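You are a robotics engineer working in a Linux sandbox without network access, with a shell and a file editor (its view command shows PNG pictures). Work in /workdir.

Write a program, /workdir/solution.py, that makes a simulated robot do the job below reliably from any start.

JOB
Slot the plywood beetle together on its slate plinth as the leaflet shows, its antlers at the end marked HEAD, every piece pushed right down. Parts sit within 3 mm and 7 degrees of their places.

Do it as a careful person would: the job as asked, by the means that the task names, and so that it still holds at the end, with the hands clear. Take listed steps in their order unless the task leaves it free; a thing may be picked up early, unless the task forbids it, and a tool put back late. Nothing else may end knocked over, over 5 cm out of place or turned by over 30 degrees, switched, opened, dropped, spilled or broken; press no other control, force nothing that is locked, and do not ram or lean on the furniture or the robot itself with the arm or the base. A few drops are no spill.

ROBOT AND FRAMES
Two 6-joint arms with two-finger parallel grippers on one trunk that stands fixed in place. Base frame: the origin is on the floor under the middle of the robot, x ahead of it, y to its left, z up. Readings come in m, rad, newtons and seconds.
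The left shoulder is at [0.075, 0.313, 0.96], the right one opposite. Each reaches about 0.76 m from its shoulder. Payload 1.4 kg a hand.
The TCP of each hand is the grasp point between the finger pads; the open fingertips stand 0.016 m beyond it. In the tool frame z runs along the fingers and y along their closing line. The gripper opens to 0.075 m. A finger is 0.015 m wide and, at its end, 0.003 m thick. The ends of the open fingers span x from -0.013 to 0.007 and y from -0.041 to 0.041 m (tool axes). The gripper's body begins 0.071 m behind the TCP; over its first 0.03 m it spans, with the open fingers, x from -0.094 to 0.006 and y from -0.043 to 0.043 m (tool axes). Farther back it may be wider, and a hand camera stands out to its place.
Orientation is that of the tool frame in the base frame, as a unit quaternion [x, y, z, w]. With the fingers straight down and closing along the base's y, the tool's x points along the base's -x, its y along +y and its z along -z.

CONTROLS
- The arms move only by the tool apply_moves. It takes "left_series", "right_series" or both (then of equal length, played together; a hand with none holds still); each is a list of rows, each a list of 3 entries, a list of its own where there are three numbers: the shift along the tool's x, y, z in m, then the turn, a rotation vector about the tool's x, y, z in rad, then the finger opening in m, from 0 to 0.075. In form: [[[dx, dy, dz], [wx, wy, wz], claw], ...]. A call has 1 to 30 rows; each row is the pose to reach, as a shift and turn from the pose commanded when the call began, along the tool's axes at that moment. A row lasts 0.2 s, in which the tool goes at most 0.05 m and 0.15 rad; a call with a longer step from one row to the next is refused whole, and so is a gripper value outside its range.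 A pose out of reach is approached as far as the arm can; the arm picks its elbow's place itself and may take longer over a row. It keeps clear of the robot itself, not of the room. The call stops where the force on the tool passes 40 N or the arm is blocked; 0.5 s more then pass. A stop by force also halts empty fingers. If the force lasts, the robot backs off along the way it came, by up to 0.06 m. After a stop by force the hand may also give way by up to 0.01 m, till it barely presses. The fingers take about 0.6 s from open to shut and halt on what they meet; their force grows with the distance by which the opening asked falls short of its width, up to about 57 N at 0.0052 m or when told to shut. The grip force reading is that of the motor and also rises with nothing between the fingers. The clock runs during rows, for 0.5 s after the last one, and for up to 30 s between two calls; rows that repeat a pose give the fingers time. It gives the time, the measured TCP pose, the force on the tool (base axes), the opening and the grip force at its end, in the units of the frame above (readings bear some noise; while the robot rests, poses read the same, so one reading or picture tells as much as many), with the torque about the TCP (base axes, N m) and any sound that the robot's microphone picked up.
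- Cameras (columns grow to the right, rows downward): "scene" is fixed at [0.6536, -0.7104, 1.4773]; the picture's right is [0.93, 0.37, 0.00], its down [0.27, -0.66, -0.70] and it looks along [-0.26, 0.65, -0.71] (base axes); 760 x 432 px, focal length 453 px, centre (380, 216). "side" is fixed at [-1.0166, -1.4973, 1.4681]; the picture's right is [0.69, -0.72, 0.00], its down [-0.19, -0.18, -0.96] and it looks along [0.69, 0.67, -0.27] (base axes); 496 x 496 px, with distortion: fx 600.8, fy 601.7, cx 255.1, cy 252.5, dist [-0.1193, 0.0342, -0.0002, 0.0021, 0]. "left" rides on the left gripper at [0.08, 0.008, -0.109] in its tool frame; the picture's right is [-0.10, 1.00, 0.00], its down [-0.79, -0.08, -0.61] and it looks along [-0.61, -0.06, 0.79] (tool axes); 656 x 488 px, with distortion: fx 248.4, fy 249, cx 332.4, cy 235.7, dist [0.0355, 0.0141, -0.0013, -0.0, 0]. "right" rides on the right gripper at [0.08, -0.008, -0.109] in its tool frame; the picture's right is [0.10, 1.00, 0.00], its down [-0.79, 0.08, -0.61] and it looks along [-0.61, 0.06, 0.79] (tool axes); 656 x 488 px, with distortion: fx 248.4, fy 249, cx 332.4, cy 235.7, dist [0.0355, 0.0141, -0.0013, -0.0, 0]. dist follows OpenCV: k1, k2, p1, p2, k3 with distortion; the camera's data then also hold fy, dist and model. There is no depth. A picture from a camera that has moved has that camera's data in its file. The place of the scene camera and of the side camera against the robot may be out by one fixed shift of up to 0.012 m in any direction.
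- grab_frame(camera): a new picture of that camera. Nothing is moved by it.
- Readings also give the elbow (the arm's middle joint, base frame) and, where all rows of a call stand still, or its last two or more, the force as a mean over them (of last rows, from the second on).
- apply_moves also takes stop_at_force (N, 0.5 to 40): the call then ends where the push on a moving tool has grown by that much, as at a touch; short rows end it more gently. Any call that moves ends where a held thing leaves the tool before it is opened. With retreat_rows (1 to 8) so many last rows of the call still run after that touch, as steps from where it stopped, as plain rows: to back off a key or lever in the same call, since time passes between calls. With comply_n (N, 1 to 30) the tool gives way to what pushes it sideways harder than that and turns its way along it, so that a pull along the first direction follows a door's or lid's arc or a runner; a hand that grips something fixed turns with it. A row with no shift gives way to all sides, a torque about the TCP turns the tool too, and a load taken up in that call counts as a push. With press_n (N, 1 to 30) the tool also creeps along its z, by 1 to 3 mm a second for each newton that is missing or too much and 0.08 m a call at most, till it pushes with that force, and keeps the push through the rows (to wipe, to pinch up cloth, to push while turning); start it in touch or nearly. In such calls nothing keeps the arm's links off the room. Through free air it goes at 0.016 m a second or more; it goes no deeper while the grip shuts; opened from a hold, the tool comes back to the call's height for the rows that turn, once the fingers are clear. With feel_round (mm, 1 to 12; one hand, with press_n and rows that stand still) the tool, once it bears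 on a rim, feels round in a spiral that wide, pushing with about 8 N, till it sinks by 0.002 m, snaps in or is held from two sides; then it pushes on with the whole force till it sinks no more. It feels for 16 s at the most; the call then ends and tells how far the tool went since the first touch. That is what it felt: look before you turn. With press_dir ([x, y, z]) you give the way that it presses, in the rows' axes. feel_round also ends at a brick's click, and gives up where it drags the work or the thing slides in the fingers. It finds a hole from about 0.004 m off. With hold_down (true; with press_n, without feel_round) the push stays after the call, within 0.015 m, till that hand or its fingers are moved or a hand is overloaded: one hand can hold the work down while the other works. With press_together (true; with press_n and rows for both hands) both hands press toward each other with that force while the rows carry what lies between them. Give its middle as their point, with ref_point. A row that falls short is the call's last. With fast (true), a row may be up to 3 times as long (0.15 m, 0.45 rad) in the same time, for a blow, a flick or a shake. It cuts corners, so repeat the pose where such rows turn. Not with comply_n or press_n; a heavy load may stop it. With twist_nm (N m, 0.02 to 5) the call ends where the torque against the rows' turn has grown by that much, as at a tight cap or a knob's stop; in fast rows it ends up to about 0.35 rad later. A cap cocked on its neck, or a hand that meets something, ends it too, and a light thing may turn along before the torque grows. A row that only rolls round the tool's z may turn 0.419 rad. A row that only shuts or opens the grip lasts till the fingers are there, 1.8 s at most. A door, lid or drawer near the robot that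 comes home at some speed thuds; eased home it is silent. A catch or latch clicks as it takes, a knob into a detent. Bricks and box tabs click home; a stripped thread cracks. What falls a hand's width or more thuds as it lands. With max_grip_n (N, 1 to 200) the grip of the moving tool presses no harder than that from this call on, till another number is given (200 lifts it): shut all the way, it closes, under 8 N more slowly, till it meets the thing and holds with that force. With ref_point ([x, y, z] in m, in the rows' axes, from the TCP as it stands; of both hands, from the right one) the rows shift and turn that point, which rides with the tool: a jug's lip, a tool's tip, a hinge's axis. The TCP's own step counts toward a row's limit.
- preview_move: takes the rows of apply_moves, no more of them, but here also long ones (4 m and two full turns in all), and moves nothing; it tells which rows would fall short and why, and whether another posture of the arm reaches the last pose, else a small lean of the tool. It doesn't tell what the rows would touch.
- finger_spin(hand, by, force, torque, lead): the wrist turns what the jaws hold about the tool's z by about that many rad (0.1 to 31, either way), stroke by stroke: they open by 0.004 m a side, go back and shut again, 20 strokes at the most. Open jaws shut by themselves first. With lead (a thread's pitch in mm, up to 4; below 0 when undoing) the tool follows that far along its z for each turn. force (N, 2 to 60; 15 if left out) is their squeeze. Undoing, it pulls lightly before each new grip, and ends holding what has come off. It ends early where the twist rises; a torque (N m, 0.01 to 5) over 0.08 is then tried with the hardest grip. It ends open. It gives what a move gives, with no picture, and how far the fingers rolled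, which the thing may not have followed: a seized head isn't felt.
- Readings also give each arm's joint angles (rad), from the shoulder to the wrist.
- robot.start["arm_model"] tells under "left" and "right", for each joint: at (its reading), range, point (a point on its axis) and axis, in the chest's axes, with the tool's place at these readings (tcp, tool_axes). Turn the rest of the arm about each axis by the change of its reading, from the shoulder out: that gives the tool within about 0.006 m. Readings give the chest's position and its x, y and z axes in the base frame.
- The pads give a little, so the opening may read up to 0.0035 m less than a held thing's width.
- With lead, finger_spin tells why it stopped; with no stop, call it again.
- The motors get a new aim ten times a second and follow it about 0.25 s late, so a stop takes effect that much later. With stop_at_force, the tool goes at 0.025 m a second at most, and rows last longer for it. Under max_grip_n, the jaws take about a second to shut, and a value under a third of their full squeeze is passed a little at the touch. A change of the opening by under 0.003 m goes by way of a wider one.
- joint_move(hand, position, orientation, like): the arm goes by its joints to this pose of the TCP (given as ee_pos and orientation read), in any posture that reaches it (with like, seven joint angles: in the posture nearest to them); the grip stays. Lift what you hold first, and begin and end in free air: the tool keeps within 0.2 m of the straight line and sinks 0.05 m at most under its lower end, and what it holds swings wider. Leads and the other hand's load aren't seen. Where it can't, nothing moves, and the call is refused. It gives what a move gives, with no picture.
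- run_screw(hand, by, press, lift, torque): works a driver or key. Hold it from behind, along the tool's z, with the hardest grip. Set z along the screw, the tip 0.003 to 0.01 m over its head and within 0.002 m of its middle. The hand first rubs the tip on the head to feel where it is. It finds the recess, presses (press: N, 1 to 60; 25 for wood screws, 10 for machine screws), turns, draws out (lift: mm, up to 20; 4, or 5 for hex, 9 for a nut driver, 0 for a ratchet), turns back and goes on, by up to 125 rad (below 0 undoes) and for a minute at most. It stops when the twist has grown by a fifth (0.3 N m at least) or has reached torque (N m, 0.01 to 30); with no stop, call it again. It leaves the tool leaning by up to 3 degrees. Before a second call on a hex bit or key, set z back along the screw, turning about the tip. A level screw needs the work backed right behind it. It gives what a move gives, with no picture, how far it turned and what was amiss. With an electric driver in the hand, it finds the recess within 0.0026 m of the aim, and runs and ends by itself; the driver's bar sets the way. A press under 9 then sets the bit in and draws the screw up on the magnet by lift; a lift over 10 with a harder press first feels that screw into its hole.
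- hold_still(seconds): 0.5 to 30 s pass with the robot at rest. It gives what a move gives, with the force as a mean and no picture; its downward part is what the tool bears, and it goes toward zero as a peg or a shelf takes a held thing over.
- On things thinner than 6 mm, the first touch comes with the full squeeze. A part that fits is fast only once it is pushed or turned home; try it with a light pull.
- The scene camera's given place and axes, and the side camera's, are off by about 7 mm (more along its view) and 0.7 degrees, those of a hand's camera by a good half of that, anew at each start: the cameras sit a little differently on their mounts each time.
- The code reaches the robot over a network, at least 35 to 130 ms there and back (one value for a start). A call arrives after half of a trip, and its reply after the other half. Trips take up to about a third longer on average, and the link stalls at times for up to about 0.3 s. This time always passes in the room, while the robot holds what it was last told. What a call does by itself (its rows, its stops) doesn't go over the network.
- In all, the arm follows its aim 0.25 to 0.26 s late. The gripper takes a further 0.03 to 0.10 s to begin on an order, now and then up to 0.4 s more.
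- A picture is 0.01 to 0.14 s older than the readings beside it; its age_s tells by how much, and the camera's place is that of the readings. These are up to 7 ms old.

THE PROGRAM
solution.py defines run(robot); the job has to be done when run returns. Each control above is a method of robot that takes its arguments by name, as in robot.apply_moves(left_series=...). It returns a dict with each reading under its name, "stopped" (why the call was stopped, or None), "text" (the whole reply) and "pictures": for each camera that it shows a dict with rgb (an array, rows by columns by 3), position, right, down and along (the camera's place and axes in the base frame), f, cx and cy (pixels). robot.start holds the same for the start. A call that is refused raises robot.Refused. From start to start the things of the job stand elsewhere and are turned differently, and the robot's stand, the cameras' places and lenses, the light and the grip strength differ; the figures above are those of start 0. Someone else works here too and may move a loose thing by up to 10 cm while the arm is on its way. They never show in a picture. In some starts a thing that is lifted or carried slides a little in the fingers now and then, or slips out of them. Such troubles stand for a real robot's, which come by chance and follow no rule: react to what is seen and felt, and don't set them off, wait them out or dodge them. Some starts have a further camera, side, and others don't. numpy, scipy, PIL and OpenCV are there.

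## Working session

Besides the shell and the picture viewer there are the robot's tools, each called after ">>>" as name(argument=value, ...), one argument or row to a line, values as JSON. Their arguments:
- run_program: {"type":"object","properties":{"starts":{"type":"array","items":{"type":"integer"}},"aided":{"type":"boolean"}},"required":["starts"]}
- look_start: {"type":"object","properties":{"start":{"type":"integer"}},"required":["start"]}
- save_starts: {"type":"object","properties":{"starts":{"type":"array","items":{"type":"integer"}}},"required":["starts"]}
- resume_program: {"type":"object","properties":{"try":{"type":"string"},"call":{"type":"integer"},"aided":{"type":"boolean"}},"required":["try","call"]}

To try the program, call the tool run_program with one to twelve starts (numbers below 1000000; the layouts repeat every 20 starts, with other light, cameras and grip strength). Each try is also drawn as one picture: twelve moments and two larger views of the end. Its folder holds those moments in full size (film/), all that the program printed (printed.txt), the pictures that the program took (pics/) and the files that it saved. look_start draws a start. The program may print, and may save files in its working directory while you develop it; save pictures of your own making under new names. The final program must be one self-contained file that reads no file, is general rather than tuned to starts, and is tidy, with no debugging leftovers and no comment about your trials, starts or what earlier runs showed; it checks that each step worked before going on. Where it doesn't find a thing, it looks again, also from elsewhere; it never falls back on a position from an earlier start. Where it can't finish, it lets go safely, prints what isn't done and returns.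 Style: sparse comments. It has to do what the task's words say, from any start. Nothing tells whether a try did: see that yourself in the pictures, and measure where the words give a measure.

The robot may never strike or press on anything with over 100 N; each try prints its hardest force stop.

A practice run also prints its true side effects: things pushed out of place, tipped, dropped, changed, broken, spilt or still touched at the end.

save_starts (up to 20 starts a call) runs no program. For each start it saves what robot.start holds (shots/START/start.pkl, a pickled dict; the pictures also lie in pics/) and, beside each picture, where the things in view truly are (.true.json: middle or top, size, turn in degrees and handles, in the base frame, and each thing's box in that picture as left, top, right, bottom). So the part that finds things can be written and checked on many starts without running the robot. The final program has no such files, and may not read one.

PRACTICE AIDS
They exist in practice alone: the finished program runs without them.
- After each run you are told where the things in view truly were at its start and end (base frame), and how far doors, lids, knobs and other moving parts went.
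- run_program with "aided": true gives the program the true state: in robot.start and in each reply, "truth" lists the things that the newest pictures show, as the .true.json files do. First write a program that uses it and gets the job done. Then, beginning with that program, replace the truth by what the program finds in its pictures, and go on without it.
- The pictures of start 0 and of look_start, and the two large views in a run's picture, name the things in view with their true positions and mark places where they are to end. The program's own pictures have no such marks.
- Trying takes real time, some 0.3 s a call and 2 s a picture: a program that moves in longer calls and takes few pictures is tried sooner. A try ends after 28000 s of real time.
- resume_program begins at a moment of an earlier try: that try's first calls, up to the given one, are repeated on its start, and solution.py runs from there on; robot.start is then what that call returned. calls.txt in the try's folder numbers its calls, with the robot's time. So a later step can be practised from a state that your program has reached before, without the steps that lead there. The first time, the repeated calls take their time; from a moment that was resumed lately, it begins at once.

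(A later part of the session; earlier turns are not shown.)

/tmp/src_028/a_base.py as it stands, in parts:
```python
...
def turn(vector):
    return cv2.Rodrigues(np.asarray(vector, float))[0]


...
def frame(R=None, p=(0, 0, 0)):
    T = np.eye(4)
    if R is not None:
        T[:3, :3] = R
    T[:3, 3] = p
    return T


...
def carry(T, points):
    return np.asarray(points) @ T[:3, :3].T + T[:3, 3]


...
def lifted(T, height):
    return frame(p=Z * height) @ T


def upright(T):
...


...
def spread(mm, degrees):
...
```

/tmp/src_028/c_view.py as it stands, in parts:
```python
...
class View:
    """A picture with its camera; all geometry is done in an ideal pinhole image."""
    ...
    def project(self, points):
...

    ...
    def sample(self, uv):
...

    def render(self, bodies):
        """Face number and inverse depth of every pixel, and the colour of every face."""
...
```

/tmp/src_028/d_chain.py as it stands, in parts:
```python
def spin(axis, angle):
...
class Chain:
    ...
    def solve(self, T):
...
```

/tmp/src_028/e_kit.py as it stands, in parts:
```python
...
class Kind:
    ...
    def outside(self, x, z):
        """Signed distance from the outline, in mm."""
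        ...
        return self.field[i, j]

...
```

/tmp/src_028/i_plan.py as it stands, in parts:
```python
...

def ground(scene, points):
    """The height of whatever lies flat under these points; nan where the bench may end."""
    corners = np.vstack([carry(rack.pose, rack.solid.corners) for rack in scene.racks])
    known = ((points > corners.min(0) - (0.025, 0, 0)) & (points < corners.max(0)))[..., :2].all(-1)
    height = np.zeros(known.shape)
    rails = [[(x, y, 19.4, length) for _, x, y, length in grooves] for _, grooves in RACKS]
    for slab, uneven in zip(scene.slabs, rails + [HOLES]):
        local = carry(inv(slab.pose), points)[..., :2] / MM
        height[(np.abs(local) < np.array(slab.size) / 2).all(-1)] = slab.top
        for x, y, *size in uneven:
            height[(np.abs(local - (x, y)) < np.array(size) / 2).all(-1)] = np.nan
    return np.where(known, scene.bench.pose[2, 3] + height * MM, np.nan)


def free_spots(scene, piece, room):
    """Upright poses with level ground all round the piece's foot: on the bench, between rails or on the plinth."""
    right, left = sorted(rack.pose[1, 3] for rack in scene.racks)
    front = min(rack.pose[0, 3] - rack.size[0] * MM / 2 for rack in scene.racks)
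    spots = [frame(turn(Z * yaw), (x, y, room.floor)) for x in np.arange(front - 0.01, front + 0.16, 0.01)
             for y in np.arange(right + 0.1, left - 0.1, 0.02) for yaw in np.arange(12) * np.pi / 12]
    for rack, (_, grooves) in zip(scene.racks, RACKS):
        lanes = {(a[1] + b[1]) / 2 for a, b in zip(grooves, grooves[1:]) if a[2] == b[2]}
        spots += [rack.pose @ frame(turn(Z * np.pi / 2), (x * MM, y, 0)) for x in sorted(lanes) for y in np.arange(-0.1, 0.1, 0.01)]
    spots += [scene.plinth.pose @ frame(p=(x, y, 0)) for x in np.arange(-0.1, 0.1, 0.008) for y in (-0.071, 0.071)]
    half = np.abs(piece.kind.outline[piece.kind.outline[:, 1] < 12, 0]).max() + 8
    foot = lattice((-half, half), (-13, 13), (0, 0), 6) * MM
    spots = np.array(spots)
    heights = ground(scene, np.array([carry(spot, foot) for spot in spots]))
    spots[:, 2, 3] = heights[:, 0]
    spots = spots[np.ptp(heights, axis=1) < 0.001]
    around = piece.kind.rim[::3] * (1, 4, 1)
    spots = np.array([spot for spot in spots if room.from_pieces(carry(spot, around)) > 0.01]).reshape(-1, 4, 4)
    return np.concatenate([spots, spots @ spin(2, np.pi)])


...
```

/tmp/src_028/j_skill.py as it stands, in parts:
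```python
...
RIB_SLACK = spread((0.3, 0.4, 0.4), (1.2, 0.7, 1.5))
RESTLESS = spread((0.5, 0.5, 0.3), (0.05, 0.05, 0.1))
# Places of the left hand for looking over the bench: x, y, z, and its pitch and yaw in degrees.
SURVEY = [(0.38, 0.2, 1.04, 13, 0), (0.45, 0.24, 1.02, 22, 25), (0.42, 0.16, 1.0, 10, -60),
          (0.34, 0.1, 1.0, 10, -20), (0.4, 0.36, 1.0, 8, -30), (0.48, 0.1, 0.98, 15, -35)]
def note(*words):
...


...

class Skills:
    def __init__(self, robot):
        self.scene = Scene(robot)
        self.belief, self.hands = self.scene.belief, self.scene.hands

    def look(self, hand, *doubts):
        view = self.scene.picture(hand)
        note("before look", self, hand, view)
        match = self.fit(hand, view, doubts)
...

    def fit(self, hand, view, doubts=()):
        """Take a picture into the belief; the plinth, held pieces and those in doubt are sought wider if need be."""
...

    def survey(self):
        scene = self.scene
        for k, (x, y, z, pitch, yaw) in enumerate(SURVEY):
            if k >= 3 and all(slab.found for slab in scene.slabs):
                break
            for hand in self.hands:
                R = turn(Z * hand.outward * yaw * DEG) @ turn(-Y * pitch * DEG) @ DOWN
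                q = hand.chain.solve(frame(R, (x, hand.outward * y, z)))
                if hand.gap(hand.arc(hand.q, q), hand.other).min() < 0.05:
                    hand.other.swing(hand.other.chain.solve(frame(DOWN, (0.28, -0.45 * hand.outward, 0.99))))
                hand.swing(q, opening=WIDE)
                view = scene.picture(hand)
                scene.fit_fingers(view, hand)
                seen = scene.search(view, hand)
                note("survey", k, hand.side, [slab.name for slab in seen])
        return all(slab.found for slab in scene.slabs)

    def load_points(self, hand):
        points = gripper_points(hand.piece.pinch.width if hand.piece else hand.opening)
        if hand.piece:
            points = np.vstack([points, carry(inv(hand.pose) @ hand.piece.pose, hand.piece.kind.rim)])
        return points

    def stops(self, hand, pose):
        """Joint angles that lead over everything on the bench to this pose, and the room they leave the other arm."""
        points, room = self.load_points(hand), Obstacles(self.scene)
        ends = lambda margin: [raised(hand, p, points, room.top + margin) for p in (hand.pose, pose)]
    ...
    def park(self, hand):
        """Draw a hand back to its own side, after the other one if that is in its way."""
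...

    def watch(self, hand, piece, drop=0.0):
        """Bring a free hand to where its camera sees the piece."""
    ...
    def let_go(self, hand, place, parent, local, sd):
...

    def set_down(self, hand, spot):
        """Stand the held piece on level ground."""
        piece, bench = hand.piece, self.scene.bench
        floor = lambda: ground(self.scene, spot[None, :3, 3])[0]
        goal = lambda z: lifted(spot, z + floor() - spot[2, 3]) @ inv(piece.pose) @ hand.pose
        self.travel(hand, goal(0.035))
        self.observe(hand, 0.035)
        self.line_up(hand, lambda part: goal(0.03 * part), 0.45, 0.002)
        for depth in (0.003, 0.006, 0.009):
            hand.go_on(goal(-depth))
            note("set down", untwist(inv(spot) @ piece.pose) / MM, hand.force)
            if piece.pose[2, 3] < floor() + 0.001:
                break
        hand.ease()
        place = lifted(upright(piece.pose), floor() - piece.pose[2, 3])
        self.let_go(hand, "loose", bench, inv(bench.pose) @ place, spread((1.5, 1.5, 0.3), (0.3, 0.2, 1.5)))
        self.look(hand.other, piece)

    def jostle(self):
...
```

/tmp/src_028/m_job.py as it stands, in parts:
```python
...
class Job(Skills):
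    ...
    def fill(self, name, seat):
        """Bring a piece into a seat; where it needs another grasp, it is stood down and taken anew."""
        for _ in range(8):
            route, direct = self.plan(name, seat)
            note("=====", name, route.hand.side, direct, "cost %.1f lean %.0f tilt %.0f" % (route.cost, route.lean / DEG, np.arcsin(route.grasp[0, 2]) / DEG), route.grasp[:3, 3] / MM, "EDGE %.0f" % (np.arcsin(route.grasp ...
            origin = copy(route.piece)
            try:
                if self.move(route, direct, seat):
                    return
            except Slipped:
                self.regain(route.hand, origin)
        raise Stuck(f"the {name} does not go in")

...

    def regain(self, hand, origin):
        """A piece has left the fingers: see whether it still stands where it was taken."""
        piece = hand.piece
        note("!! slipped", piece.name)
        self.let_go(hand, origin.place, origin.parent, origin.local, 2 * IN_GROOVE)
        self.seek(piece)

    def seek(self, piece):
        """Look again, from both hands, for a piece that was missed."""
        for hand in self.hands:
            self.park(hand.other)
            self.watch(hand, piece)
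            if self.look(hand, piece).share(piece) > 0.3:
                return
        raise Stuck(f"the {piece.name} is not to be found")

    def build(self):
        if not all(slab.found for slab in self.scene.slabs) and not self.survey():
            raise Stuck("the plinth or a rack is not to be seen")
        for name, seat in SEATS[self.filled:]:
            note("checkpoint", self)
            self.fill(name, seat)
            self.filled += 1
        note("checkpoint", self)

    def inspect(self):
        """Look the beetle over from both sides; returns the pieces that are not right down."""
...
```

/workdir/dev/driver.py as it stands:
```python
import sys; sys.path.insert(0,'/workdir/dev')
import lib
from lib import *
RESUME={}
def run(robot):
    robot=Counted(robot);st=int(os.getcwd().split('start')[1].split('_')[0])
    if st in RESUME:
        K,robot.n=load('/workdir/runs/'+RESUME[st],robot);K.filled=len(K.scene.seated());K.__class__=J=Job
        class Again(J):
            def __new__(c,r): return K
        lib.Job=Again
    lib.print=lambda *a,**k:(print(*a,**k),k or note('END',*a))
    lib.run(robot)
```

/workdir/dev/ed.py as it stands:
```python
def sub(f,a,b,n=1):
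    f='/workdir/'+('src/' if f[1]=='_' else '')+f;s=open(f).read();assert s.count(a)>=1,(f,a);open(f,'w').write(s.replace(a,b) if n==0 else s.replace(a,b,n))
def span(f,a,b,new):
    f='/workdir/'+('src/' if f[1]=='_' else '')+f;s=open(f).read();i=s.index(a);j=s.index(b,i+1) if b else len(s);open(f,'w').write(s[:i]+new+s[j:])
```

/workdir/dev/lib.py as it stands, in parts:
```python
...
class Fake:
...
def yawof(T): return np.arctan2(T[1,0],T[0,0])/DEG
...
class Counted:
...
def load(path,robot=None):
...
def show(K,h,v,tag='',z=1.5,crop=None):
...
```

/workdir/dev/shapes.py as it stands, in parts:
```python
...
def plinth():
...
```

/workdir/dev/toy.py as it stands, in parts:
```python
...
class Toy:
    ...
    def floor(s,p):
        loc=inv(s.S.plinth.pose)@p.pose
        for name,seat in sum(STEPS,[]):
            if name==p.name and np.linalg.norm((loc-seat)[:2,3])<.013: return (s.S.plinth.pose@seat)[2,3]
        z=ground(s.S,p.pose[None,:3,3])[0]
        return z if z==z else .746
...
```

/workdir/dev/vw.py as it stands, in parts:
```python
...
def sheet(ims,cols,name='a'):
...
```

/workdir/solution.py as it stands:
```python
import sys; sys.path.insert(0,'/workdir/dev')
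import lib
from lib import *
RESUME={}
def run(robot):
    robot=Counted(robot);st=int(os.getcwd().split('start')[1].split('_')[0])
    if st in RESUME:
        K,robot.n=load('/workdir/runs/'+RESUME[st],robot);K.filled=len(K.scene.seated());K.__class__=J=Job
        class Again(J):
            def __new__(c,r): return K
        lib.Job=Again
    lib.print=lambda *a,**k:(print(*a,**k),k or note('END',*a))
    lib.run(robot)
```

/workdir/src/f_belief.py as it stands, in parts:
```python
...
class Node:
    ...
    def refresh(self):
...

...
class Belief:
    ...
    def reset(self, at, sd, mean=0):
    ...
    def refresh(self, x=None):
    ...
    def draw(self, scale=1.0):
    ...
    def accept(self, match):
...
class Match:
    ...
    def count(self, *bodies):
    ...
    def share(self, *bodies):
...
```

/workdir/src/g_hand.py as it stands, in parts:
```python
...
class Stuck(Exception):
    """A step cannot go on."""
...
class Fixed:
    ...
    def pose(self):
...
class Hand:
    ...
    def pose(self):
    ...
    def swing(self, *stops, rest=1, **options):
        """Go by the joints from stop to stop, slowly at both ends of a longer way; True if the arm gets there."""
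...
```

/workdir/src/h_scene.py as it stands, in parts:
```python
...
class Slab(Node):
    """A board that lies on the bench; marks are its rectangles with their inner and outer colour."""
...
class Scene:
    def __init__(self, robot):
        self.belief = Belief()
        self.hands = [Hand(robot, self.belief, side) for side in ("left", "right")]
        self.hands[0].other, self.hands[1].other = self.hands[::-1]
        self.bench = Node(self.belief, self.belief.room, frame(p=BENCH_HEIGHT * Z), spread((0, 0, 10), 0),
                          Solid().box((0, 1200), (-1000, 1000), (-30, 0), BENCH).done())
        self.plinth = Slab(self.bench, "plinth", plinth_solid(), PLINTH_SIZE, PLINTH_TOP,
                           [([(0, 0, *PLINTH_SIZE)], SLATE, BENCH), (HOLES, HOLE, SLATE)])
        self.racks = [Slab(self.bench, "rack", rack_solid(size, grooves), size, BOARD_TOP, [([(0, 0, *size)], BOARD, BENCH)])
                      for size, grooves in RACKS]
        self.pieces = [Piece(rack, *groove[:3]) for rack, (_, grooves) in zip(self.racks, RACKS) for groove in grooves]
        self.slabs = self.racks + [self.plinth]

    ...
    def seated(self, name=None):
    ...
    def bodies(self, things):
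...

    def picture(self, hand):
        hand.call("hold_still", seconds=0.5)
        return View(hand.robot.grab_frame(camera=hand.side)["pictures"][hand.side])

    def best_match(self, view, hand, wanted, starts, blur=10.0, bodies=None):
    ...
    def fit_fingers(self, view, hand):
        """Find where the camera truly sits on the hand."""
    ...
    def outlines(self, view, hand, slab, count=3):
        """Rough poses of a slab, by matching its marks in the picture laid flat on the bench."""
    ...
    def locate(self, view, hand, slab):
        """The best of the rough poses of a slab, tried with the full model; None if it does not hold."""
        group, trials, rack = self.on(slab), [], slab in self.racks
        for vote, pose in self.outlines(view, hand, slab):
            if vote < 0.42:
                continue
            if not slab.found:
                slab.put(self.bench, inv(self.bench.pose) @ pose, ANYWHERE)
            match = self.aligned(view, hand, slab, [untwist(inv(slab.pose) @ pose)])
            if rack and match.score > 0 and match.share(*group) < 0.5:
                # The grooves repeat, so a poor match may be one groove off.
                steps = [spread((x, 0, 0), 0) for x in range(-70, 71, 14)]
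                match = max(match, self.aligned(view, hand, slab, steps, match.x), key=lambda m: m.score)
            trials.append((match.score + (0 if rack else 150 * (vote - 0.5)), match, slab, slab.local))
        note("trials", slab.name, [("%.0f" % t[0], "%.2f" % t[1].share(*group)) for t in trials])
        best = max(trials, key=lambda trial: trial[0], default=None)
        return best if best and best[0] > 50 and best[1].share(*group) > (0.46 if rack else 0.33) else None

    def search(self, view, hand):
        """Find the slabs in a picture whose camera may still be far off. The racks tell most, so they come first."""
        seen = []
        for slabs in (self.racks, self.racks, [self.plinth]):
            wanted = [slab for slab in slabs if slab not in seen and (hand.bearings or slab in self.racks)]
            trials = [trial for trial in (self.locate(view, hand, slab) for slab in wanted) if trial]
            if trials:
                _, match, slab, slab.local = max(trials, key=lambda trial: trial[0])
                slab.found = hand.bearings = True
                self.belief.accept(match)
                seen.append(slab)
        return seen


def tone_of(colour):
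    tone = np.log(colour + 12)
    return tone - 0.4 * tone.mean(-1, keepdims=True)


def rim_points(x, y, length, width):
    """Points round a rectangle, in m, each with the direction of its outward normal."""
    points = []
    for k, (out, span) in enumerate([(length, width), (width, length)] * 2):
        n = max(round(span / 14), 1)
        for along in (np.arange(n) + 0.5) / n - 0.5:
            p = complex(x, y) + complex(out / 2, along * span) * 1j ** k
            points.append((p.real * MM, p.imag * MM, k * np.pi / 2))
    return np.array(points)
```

```bash
cd /workdir/dev; tail -n +48 /tmp/svb_new.txt | cut -c1-150; cat > _e.py <<'EOF'
from ed import *
# ground / level
span('i_plan.py','def ground(','def free_spots','''def level(scene, points):
    """Whether these points are surely over the bench, and clear of rails and holes."""
    corners = np.vstack([carry(rack.pose, rack.solid.corners) for rack in scene.racks])
    even = ((points > corners.min(0) - (0.025, 0, 0)) & (points < corners.max(0)))[..., :2].all(-1)
    rails = [[(x, y, 19.4, length) for _, x, y, length in grooves] for _, grooves in RACKS]
    for slab, uneven in zip(scene.slabs, rails + [HOLES]):
        local = carry(inv(slab.pose), points)[..., :2] / MM
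        for x, y, *size in uneven:
            even &= (np.abs(local - (x, y)) > np.array(size) / 2).any(-1)
    return even


''')
sub('i_plan.py','''    heights = ground(scene, np.array([carry(spot, foot) for spot in spots]))
    spots[:, 2, 3] = heights[:, 0]
    spots = spots[np.ptp(heights, axis=1) < 0.001]
''','''    feet = np.array([carry(spot, foot) for spot in spots])
    spots = scene.grounded(spots)[level(scene, feet).all(1) & (np.ptp(scene.ground(feet), axis=1) < 0.001)]
''')
sub('h_scene.py','''    def picture(self, hand):''','''    def ground(self, points):
        """The height of the bench or of the slab under these points."""
        tops = [slab.top * (np.abs(carry(inv(slab.pose), points)[..., :2]) < np.array(slab.size) * MM / 2).all(-1)
                for slab in self.slabs]
        return self.bench.pose[2, 3] + np.max(tops, 0) * MM

    def grounded(self, poses):
        poses = np.array(poses)
        poses[..., 2, 3] = self.ground(poses[..., :3, 3])
        return poses

    def forget(self):
        """Give up what the pictures have told about the arms and the slabs."""
        self.belief.reset(*self.untaught)
        for hand in self.hands:
            hand.bearings = False
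        for slab in self.slabs:
            slab.found = False

    def picture(self, hand):''')
sub('h_scene.py','''        self.plinth = Slab(''','''        rig = slice(0, self.belief.used)
        self.untaught = rig, np.sqrt(np.diag(self.belief.P)[rig]), self.belief.x[rig].copy()
        self.plinth = Slab(''')
sub('h_scene.py','''for vote, pose in self.outlines(view, hand, slab):
            if vote < 0.42''','''for vote, pose in self.outlines(view, hand, slab) + [(0.5, slab.pose)] * slab.found:
            if vote < 0.42''')
sub('h_scene.py','''        return seen


def tone_of''','''        return seen

    def traces(self, view, hand, piece, count=6):
        """Upright poses round a lost piece's last place at which it would explain patches of its colour."""
        view.pose = hand.camera.pose
        ids, _, colours, _ = view.render(self.bodies([body for body in self.things() if body is not piece]))
        tone = tone_of(255 * view.sample(np.indices((view.w, view.h)).T) ** (1 / GAMMA))
        tone -= np.nanmedian(tone - tone_of(colours[ids]), (0, 1))
        without, with_ = (np.linalg.norm(tone - tone_of(c), axis=-1) for c in (colours[ids], 0.8 * piece.solid.colour[0]))
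        gain = np.nan_to_num(without - with_).clip(-0.3, 0.3)
        steps = np.arange(-22, 23) * 0.006
        places = piece.pose[:3, 3] + np.array([(x, y, 0) for x in steps for y in steps])
        spots = self.grounded([frame(R, p) for R in spin(2, np.arange(24) * 15 * DEG)[:, :3, :3] for p in places])
        face = np.array([(x, 0, z, 1 / MM) for x in range(-126, 127, 7) for z in range(3, 70, 7) if piece.kind.outside(x, z) < -1])
        T = inv(view.pose) @ spots
        local = np.swapaxes(T[:, :3] @ face.T * MM, 1, 2).clip((-9, -9, NEAR))
        u, v = np.moveaxis(view.project(local).round().clip(0, (view.w - 1, view.h - 1)).astype(int), -1, 0)
        area = np.abs((T[:, :3, 1] * T[:, :3, 3]).sum(1, keepdims=True)) / local[..., 2].clip(0.1) ** 3
        score, found = (np.pad(gain[1:-1, 1:-1], 1)[v, u] * area).sum(1), []
        for _ in range(count):
            found.append(spots[score.argmax()])
            score[np.abs(spots - found[-1])[:, :2, [0, 3]].__mul__((0.04, 1)).max((1, 2)) < 0.014] = -np.inf
        return found


def tone_of''')
sub('h_scene.py','''score[np.abs(spots - found[-1])[:, :2, [0, 3]].__mul__((0.04, 1)).max((1, 2)) < 0.014] = -np.inf''','''score[(np.abs(spots - found[-1])[:, :2, [0, 3]] < (0.35, 0.014)).all((1, 2))] = -np.inf''')
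span('j_skill.py','    def survey(','    def load_points','''    def survey(self):
        """Find the slabs and the arms' errors; begin anew while the pictures contradict one another."""
        for places in (SURVEY[:3], SURVEY[3:], SURVEY[::2], SURVEY[1::2]):
            if not all([self.sight(hand, *place) for place in places for hand in self.hands]):
                self.scene.forget()
            elif all(slab.found for slab in self.scene.slabs):
                return
        raise Stuck("the plinth or a rack is not to be seen")

    def sight(self, hand, x, y, z, pitch, yaw):
        """Look over the bench from one place; False if the picture does not fit what is then believed."""
        scene = self.scene
        R = turn(Z * hand.outward * yaw * DEG) @ turn(-Y * pitch * DEG) @ DOWN
        q = hand.chain.solve(frame(R, (x, hand.outward * y, z)))
        if hand.gap(hand.arc(hand.q, q), hand.other).min() < 0.05:
            hand.other.swing(hand.other.chain.solve(frame(DOWN, (0.28, -0.45 * hand.outward, 0.99))))
        hand.swing(q, opening=WIDE)
        view = scene.picture(hand)
        scene.fit_fingers(view, hand)
        scene.search(view, hand)
        things = scene.things()
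        match = scene.best_match(view, hand, things, [None]) if hand.bearings else None
        note("survey", hand.side, [slab.found for slab in scene.slabs], match and "%.2f/%d" % (match.share(*things), match.count(*things)))
        return match is None or not misfit(match, things)

''')
sub('j_skill.py','''class Skills:''','''def misfit(match, things):
    return match.count(*things) > 300 and match.share(*things) < 0.4


class Skills:''')
sub('j_skill.py','''        floor = lambda: ground(self.scene, spot[None, :3, 3])[0]''','''        floor = lambda: self.scene.ground(spot[:3, 3])''')
sub('j_skill.py','''        piece, bench = hand.piece, self.scene.bench
        floor''','''        piece = hand.piece
        floor''')
sub('j_skill.py','''        place = lifted(upright(piece.pose), floor() - piece.pose[2, 3])
        self.let_go(hand, "loose", bench, inv(bench.pose) @ place, spread((1.5, 1.5, 0.3), (0.3, 0.2, 1.5)))
        self.look(hand.other, piece)
''','''        self.let_stand(hand)
        self.look(hand.other, piece)

    def let_stand(self, hand):
        """Open the fingers and take it that the piece stands on the ground right there."""
        bench = self.scene.bench
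        self.let_go(hand, "loose", bench, inv(bench.pose) @ self.scene.grounded(upright(hand.piece.pose)), STANDING)

    def trace(self, hand, piece):
        """Search a picture for a piece that stands somewhere round its last place; True if it is found."""
        scene, view, trials = self.scene, self.scene.picture(hand), []
        self.fit(hand, view)
        kept = self.belief.x.copy(), self.belief.P.copy(), piece.parent, piece.local
        for spot in scene.traces(view, hand, piece):
            piece.put(scene.bench, inv(scene.bench.pose) @ spot, STANDING + spread((4, 4, 0), (1, 0, 5)))
            trials.append((scene.best_match(view, hand, [piece], [None, self.belief.draw(), self.belief.draw()]), piece.local))
        match, piece.local = max(trials, key=lambda trial: trial[0].score)
        note("trace", [("%.0f %.2f/%d" % (m.score, m.share(piece), m.count(piece)), T[:2, 3] / MM) for m, T in trials])
        if match.share(piece) > 0.38 and match.score > 5:
            piece.place = "loose"
            self.belief.accept(match)
            return True
        self.belief.x, self.belief.P, piece.parent, piece.local = kept
        self.belief.refresh()
        return False
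''')
sub('j_skill.py','''RESTLESS =''','''STANDING = spread((1.5, 1.5, 0.3), (0.3, 0.2, 1.5))
RESTLESS =''')
sub('m_job.py','''            origin = copy(route.piece)
''','')
sub('m_job.py','''                self.regain(route.hand, origin)
''','''                note("!! slipped", name)
                self.let_stand(route.hand)
                self.seek(route.piece)
''')
span('m_job.py','    def regain(','        for name, seat in SEATS[self','''    def seek(self, piece):
        """Look again, from both hands, for a piece that was missed or dropped."""
        for afresh in (False, True):
            for hand in self.hands:
                if afresh and hand is self.hands[0]:
                    self.park(hand)
                    self.park(hand.other)
                    self.scene.forget()
                    self.survey()
                self.park(hand.other)
                self.watch(hand, piece)
                if self.look(hand, piece).share(piece) > 0.3 or self.trace(hand, piece):
                    return
        raise Stuck(f"the {piece.name} is not to be found standing")

    def build(self):
        if not self.filled:
            self.survey()
''')
span('m_job.py','    def seek(','    def build','''    def seek(self, piece):
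        """Look again for a piece that was missed or dropped, if need be after a new survey."""
        if any(self.spot(hand, piece) for hand in self.hands):
            return
        for hand in self.hands:
            self.park(hand)
        self.scene.forget()
        self.survey()
        if not any(self.spot(hand, piece) for hand in self.hands):
            raise Stuck(f"the {piece.name} is not to be found standing")

    def spot(self, hand, piece):
        self.park(hand.other)
        self.watch(hand, piece)
        return self.look(hand, piece).share(piece) > 0.3 or self.trace(hand, piece)

''')
sub('dev/toy.py','z=ground(s.S,p.pose[None,:3,3])[0]','z=s.S.ground(p.pose[:3,3])')
EOF
python _e.py; cat > _t.py <<'EOF'
from lib import *
import lib
lib.note=lambda *w: print(*w) if w[0]=='trace' else None
ims=[]
for i in (68,69):
    K,h,pic,tag=load('/workdir/runs/028_start256/k%03d.pkl'%i);v=View(pic);S=K.scene
    p=[p for p in S.pieces if p.name=='large rib' and K.fit(h,v).share(p)<.2 and K.fit(h,v).count(p)>30][0]
    print(p.pose[:3,3],S.plinth.pose[:3,3])
    ims.append(show(K,h,v,z=1.4,crop=(0,0,656,400)))
sheet(ims,2)
EOF
python _t.py
```

```text
  028_start256   LP RLP L R LP RLP          0.56/0.50 0.58/0.44 0.60/0.38 0.57/0.17 0.58/0.52 0.54/0.54 pl   -7    9   1.5  23s [81.0, 17.0]
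  028_start257   LP RLP L R LP RLP          0.53/0.52 0.60/0.65 0.56/0.40 0.58/0.46 0.54/0.53 0.54/0.58 pl   -5    4   0.8  33s [127.0, 67.0]
  028_start258   LP R L R LRP RLP           0.60/0.44 0.60/0.51 0.65/0.13 0.60/0.00 0.57/0.47 0.52/0.49 pl    0    4   0.1  21s [76.0, 5.0]
[0.55 0.2  0.75] [ 0.43 -0.1   0.74]
[0.55 0.2  0.75] [ 0.43 -0.1   0.74]
```

View /workdir/pics/a.png

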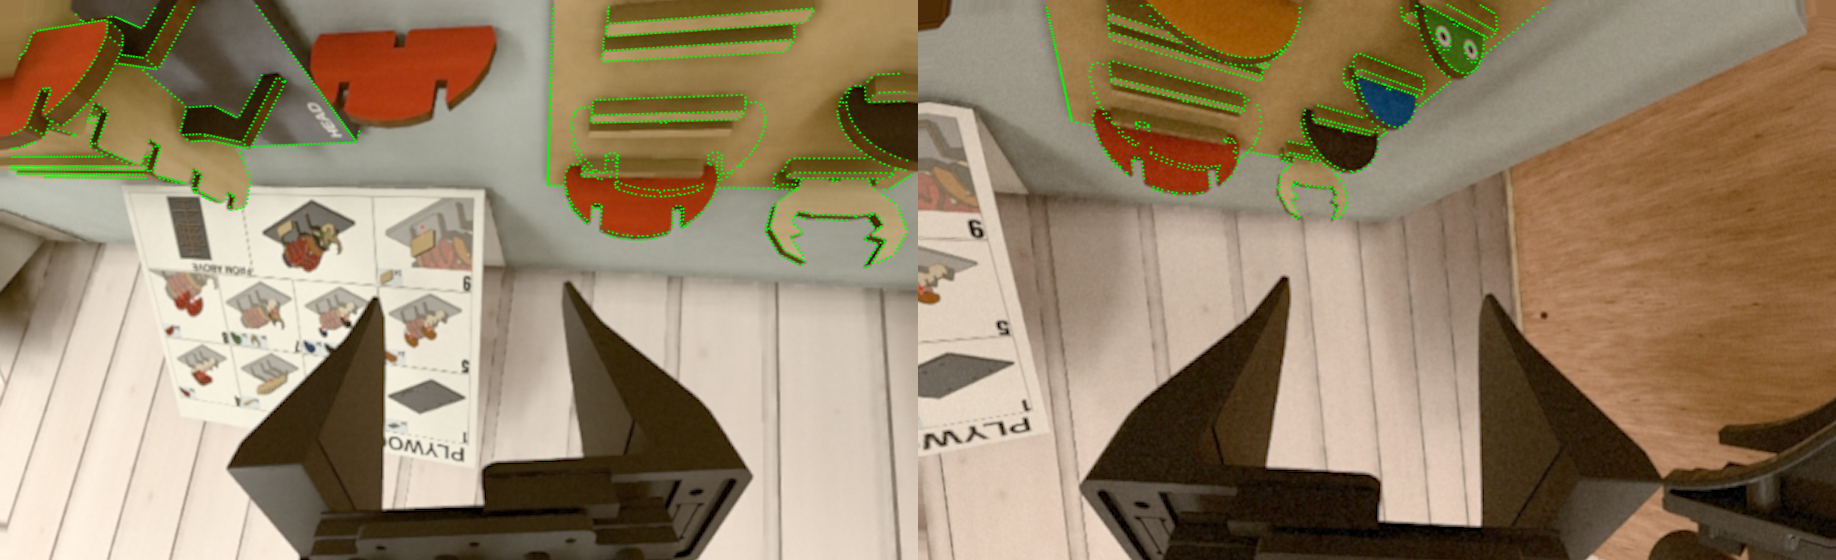

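```bash
cd /workdir/dev; grep -c '^\*' /tmp/svb_new.txt; cat > _t.py <<'EOF'
from lib import *
import lib
lib.note=lambda *w: print(*w) if w[0]=='trace' else None
ims=[]
for i in (68,69):
    K,h,pic,tag=load('/workdir/runs/028_start256/k%03d.pkl'%i);v=View(pic);S=K.scene
    p=[p for p in S.pieces if p.name=='large rib' and p.place=='rack'][0]
    p.place='loose';p.put(S.bench,frame(turn(Z*1.3),(.5,.0,0)),STANDING)
    S.picture=lambda h:v;t=time.time()
    print(K.trace(h,p),p.pose[:3,3],yawof(p.pose),time.time()-t)
    ims.append(show(K,h,v,z=1.4,crop=(0,0,656,400)))
sheet(ims,2)
EOF
python _t.py; python toy.py 12; tail -3 /tmp/toy12/log.txt | cut -c1-200; grep survey /tmp/toy12/log.txt
```

```text
0
trace [('59 0.65/166', array([487.85,  48.81])), ('59 0.66/166', array([487.85,  48.81])), ('46 0.66/164', array([487.85,  36.81])), ('47 0.66/166', array([487.85,  36.81])), ('55 0.66/167', array([487.85,  66.81])), ('55 0.66/166', array([487.85,  66.81]))]
True [0.49 0.05 0.74] 88.04311066032304 3.465433359146118
trace [('0 0.00/0', array([470.,  60.])), ('0 0.00/0', array([470.,  60.])), ('0 0.00/0', array([476.,  84.])), ('0 0.00/0', array([476.,  84.])), ('0 0.00/0', array([506.,  60.])), ('0 0.00/0', array([506.,  60.]))]
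False [0.5  0.   0.74] 74.48451336700703 1.617628574371338
The beetle is built, with every piece right down.
  80 watch 4.9 [ 0.9 -0.7  0.5  1.2 -0.5  0.8]
  80 LOOK 89 r inspect 0.67/2085
  80 inspect [('leg arch', np.float64(-0.1)), ('leg arch', np.float64(-0.0)), ('leg arch', np.float64(-0.1)), ('spine', np.float64(0.2)), ('name plate', np.float64(0.4)), ('wing case', np.float64(0.0)
   5 survey left [True, True, True] 0.63/1777
   8 survey right [True, True, True] 0.63/1706
  11 survey left [True, True, True] 0.66/1044
  14 survey right [True, True, True] 0.65/1204
  17 survey left [True, True, True] 0.64/900
  21 survey right [True, True, True] 0.63/1357
```

View /workdir/pics/a.png

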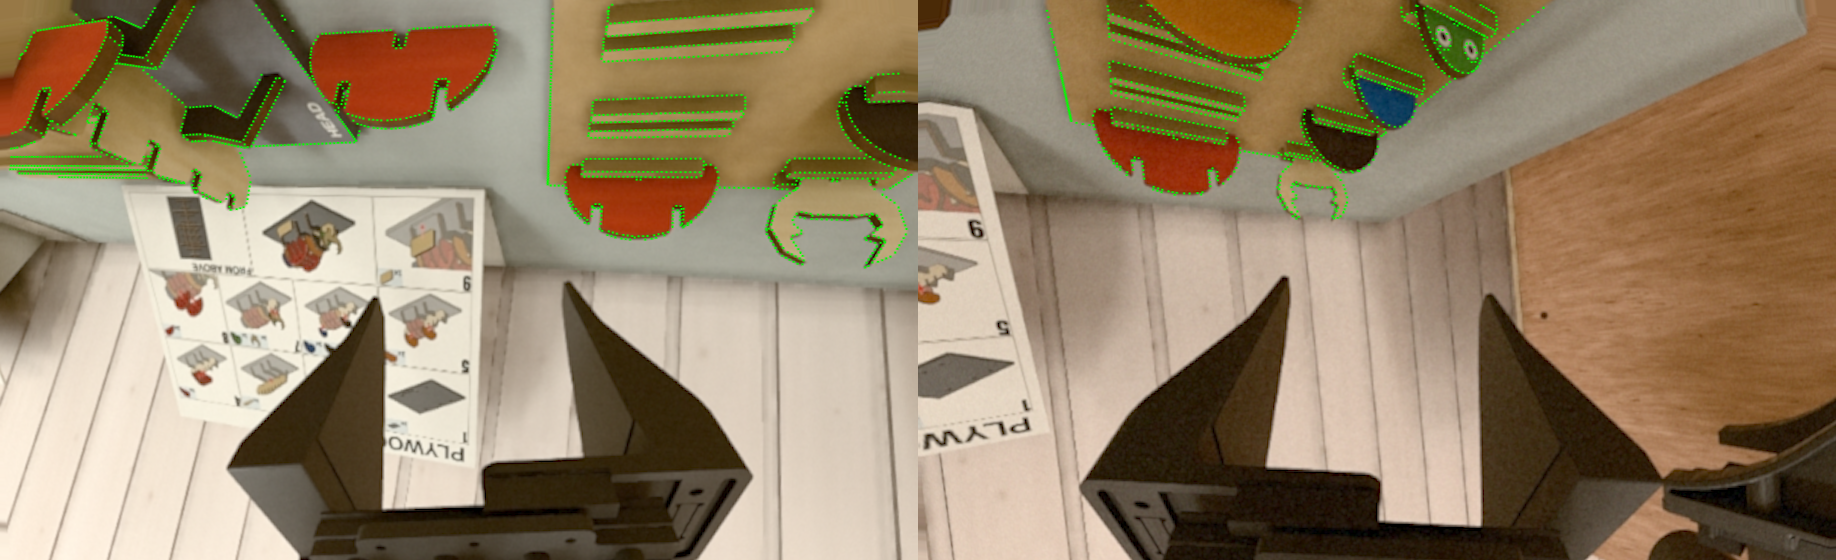

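```bash
cd /workdir/dev; cat > _e.py <<'EOF'
from ed import *
sub('h_scene.py','gain = np.nan_to_num(without - with_).clip(-0.3, 0.3)','gain = np.nan_to_num(without - with_ - 0.1).clip(-0.3, 0.3)')
sub('h_scene.py','''        for _ in range(count):
            found.append(spots''','''        while len(found) < count and score.max() > 0:
            found.append(spots''')
sub('h_scene.py','def traces(self, view, hand, piece, count=6)','def traces(self, view, hand, piece, count=8)')
sub('j_skill.py','''match, piece.local = max(trials, key=lambda trial: trial[0].score)''','''match, piece.local = max(trials, key=lambda trial: trial[0].score, default=(None, None))''')
sub('j_skill.py','''        if match.share(piece) > 0.38 and''','''        if match and match.share(piece) > 0.38 and''')
sub('m_job.py','''        if not self.filled:
            self.survey()
        for name, seat in SEATS[self.filled:]:''','''        self.survey()
        for name, seat in SEATS[self.filled:]:''')
open('driver.py','w').write('''import sys; sys.path.insert(0,'/workdir/dev')
import lib
from lib import *
RESUME={256:'028_start256/c05.pkl'}
def run(robot):
    robot=Counted(robot);st=int(os.getcwd().split('start')[1].split('_')[0])
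    if st in RESUME:
        K,robot.n=load('/workdir/runs/'+RESUME[st],robot);K.filled=len(K.scene.seated());K.__class__=J=Job
        if not hasattr(K.scene,'untaught'):
            K.scene.untaught=Scene(Fake(st%20)).untaught
            for h in K.hands: h.bearings=True
        K.survey=lambda: K.__dict__.pop('survey')
        class Again(J):
            def __new__(c,r): return K
        lib.Job=Again
    lib.print=lambda *a,**k:(print(*a,**k),k or note('END',*a))
    lib.run(robot)
''')
EOF
python _e.py; python _t.py; cp driver.py ../solution.py; grep '#####' ../runs/028_start256/log.txt
```

```text
trace [('59 0.65/166', array([487.85,  48.81])), ('59 0.66/166', array([487.85,  48.81])), ('54 0.65/166', array([487.85,  66.81])), ('54 0.66/166', array([487.85,  66.81])), ('47 0.66/168', array([487.85,  36.81])), ('47 0.67/163', array([487.85,  36.81])), ('53 0.66/166', array([493.85,  30.81])), ('53 0.66/165', array([493.85,  30.81]))]
True [0.49 0.05 0.74] 88.04311066032304 4.47844672203064
trace [('0 0.00/0', array([470.,  60.])), ('0 0.00/0', array([470.,  60.])), ('0 0.00/0', array([506.,  60.])), ('0 0.00/0', array([506.,  60.])), ('0 0.00/0', array([476.,  84.])), ('0 0.00/0', array([476.,  84.])), ('0 0.00/0', array([488.,  48.])), ('0 0.00/0', array([488.,  48.]))]
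False [0.5  0.   0.74] 74.48451336700703 1.915339469909668
 210 ##### 0 call 27 cpu 36
1508 ##### 1 call 258 cpu 83
1617 ##### 2 call 285 cpu 87
1822 ##### 3 call 326 cpu 91
1911 ##### 4 call 352 cpu 94
2038 ##### 5 call 388 cpu 97
```

>>> resume_program(
  try="028_start256",
  call=388,
  aided=true,
)

```text
start 256: the program crashed; ended at 798 s after 0 calls; force stops 0; side effects: none; picture: runs/029_start256/film.png
truly, at the start (base frame, m): slate plinth middle [0.478, -0.094, 0.746], turned -178.0 degrees; leg arch middle [0.385, -0.275, 0.774], turned -90.0 degrees; leg arch middle [0.455, -0.275, 0.774], turned -90.0 degrees; leg arch middle [0.525, -0.275, 0.774], turned -90.0 degrees; beetle spine middle [0.6, -0.33, 0.778], turned -90.0 degrees; antlers middle [0.605, 0.32, 0.78], turned -90.0 degrees; head piece middle [0.41, 0.32, 0.765], turned -90.0 degrees; neck shield middle [0.54, 0.32, 0.768], turned -90.0 degrees; middle rib middle [0.385, 0.2, 0.769], turned -90.0 degrees; large rib middle [0.495, 0.2, 0.774], turned -90.0 degrees; large rib middle [0.55, 0.2, 0.774], turned -90.0 degrees; large rib middle [0.605, 0.2, 0.774], turned -90.0 degrees; middle rib middle [0.44, 0.2, 0.769], turned -90.0 degrees; tail rib middle [0.475, 0.32, 0.765], turned -90.0 degrees; wing case middle [0.455, -0.41, 0.769], turned -90.0 degrees; wing case middle [0.525, -0.41, 0.769], turned -90.0 degrees
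truly, at the end (base frame, m): slate plinth middle [0.44, -0.096, 0.746], turned -178.0 degrees; leg arch middle [0.454, -0.096, 0.77], turned 92.0 degrees; leg arch middle [0.51, -0.094, 0.77], turned 92.0 degrees; leg arch middle [0.37, -0.098, 0.77], turned 92.0 degrees; beetle spine middle [0.44, -0.096, 0.803], turned -178.0 degrees; antlers middle [0.605, 0.32, 0.78], turned -90.0 degrees; head piece middle [0.41, 0.32, 0.765], turned -90.0 degrees; neck shield middle [0.54, 0.32, 0.768], turned -90.0 degrees; middle rib middle [0.385, 0.2, 0.769], turned -90.0 degrees; large rib middle [0.44, -0.096, 0.821], turned -88.0 degrees; large rib middle [0.55, 0.2, 0.774], turned -90.0 degrees; large rib middle [0.605, 0.2, 0.774], turned -90.0 degrees; middle rib middle [0.44, 0.2, 0.769], turned -90.0 degrees; tail rib middle [0.475, 0.32, 0.765], turned -90.0 degrees; wing case middle [0.455, -0.41, 0.769], turned -90.0 degrees; wing case middle [0.525, -0.41, 0.769], turned -90.0 degrees
Traceback (most recent call last):
  File "solution.py", line 17, in run
    lib.run(robot)
    ~~~~~~~^^^^^^^
  File "/workdir/src/m_job.py", line 112, in run
    job.build()
    ~~~~~~~~~^^
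  File "/workdir/src/m_job.py", line 82, in build
    note("checkpoint", self)
    ~~~~^^^^^^^^^^^^^^^^^^^^
  File "/workdir/dev/lib.py", line 61, in note
    K=w[1];k=len(K.scene.seated());n=K.hands[0].robot.n;dump((K,n),'c%02d.pkl'%k);w=('#####',k,'call',n,'cpu %.0f'%time.process_time())
                                                        ~~~~^^^^^^^^^^^^^^^^^^^^^
  File "/workdir/dev/lib.py", line 46, in dump
    def dump(o,path): _P(open(path,'wb')).dump(o)
                      ~~~~~~~~~~~~~~~~~~~~~~~~^^^
_pickle.PicklingError: Can't pickle <class 'lib.Job'>: it's not the same object as lib.Job
```

```bash
cd /workdir/dev; python - <<'EOF'
s=open('driver.py').read()
s=s.replace('''        class Again(J):
            def __new__(c,r): return K
        lib.Job=Again
''','''        def again(r):
            lib.Job=J;return K
        lib.Job=again
''')
open('driver.py','w').write(s)
EOF
cp driver.py ../solution.py
```

```text
(no output)
```

>>> resume_program(
  try="028_start256",
  call=388,
  aided=true,
)

```text
start 256: the program ran to its end; ended at 1189 s after 173 calls; force stops 0; side effects: none; picture: runs/030_start256/film.png
truly, at the start (base frame, m): slate plinth middle [0.478, -0.094, 0.746], turned -178.0 degrees; leg arch middle [0.385, -0.275, 0.774], turned -90.0 degrees; leg arch middle [0.455, -0.275, 0.774], turned -90.0 degrees; leg arch middle [0.525, -0.275, 0.774], turned -90.0 degrees; beetle spine middle [0.6, -0.33, 0.778], turned -90.0 degrees; antlers middle [0.605, 0.32, 0.78], turned -90.0 degrees; head piece middle [0.41, 0.32, 0.765], turned -90.0 degrees; neck shield middle [0.54, 0.32, 0.768], turned -90.0 degrees; middle rib middle [0.385, 0.2, 0.769], turned -90.0 degrees; large rib middle [0.495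, 0.2, 0.774], turned -90.0 degrees; large rib middle [0.55, 0.2, 0.774], turned -90.0 degrees; large rib middle [0.605, 0.2, 0.774], turned -90.0 degrees; middle rib middle [0.44, 0.2, 0.769], turned -90.0 degrees; tail rib middle [0.475, 0.32, 0.765], turned -90.0 degrees; wing case middle [0.455, -0.41, 0.769], turned -90.0 degrees; wing case middle [0.525, -0.41, 0.769], turned -90.0 degrees
truly, at the end (base frame, m): slate plinth middle [0.44, -0.096, 0.746], turned -178.0 degrees; leg arch middle [0.454, -0.095, 0.77], turned 92.0 degrees; leg arch middle [0.51, -0.093, 0.77], turned 92.0 degrees; leg arch middle [0.37, -0.098, 0.77], turned 92.0 degrees; beetle spine middle [0.44, -0.095, 0.803], turned -178.0 degrees; antlers middle [0.605, 0.32, 0.78], turned -90.0 degrees; head piece middle [0.41, 0.32, 0.765], turned -90.0 degrees; neck shield middle [0.534, 0.276, 0.756], turned 163.0 degrees; middle rib middle [0.468, -0.094, 0.817], turned -88.0 degrees; large rib middle [0.44, -0.095, 0.821], turned -88.0 degrees; large rib middle [0.412, -0.096, 0.821], turned -88.0 degrees; large rib middle [0.384, -0.096, 0.821], turned -88.0 degrees; middle rib middle [0.357, -0.097, 0.817], turned -88.0 degrees; tail rib middle [0.475, 0.32, 0.765], turned -90.0 degrees; wing case middle [0.455, -0.41, 0.769], turned -90.0 degrees; wing case middle [0.525, -0.41, 0.769], turned -90.0 degrees
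Stopped: the neck shield is not to be found standing. Not done: neck shield, tail rib, antlers, head piece, wing case, wing case, name plate.
```

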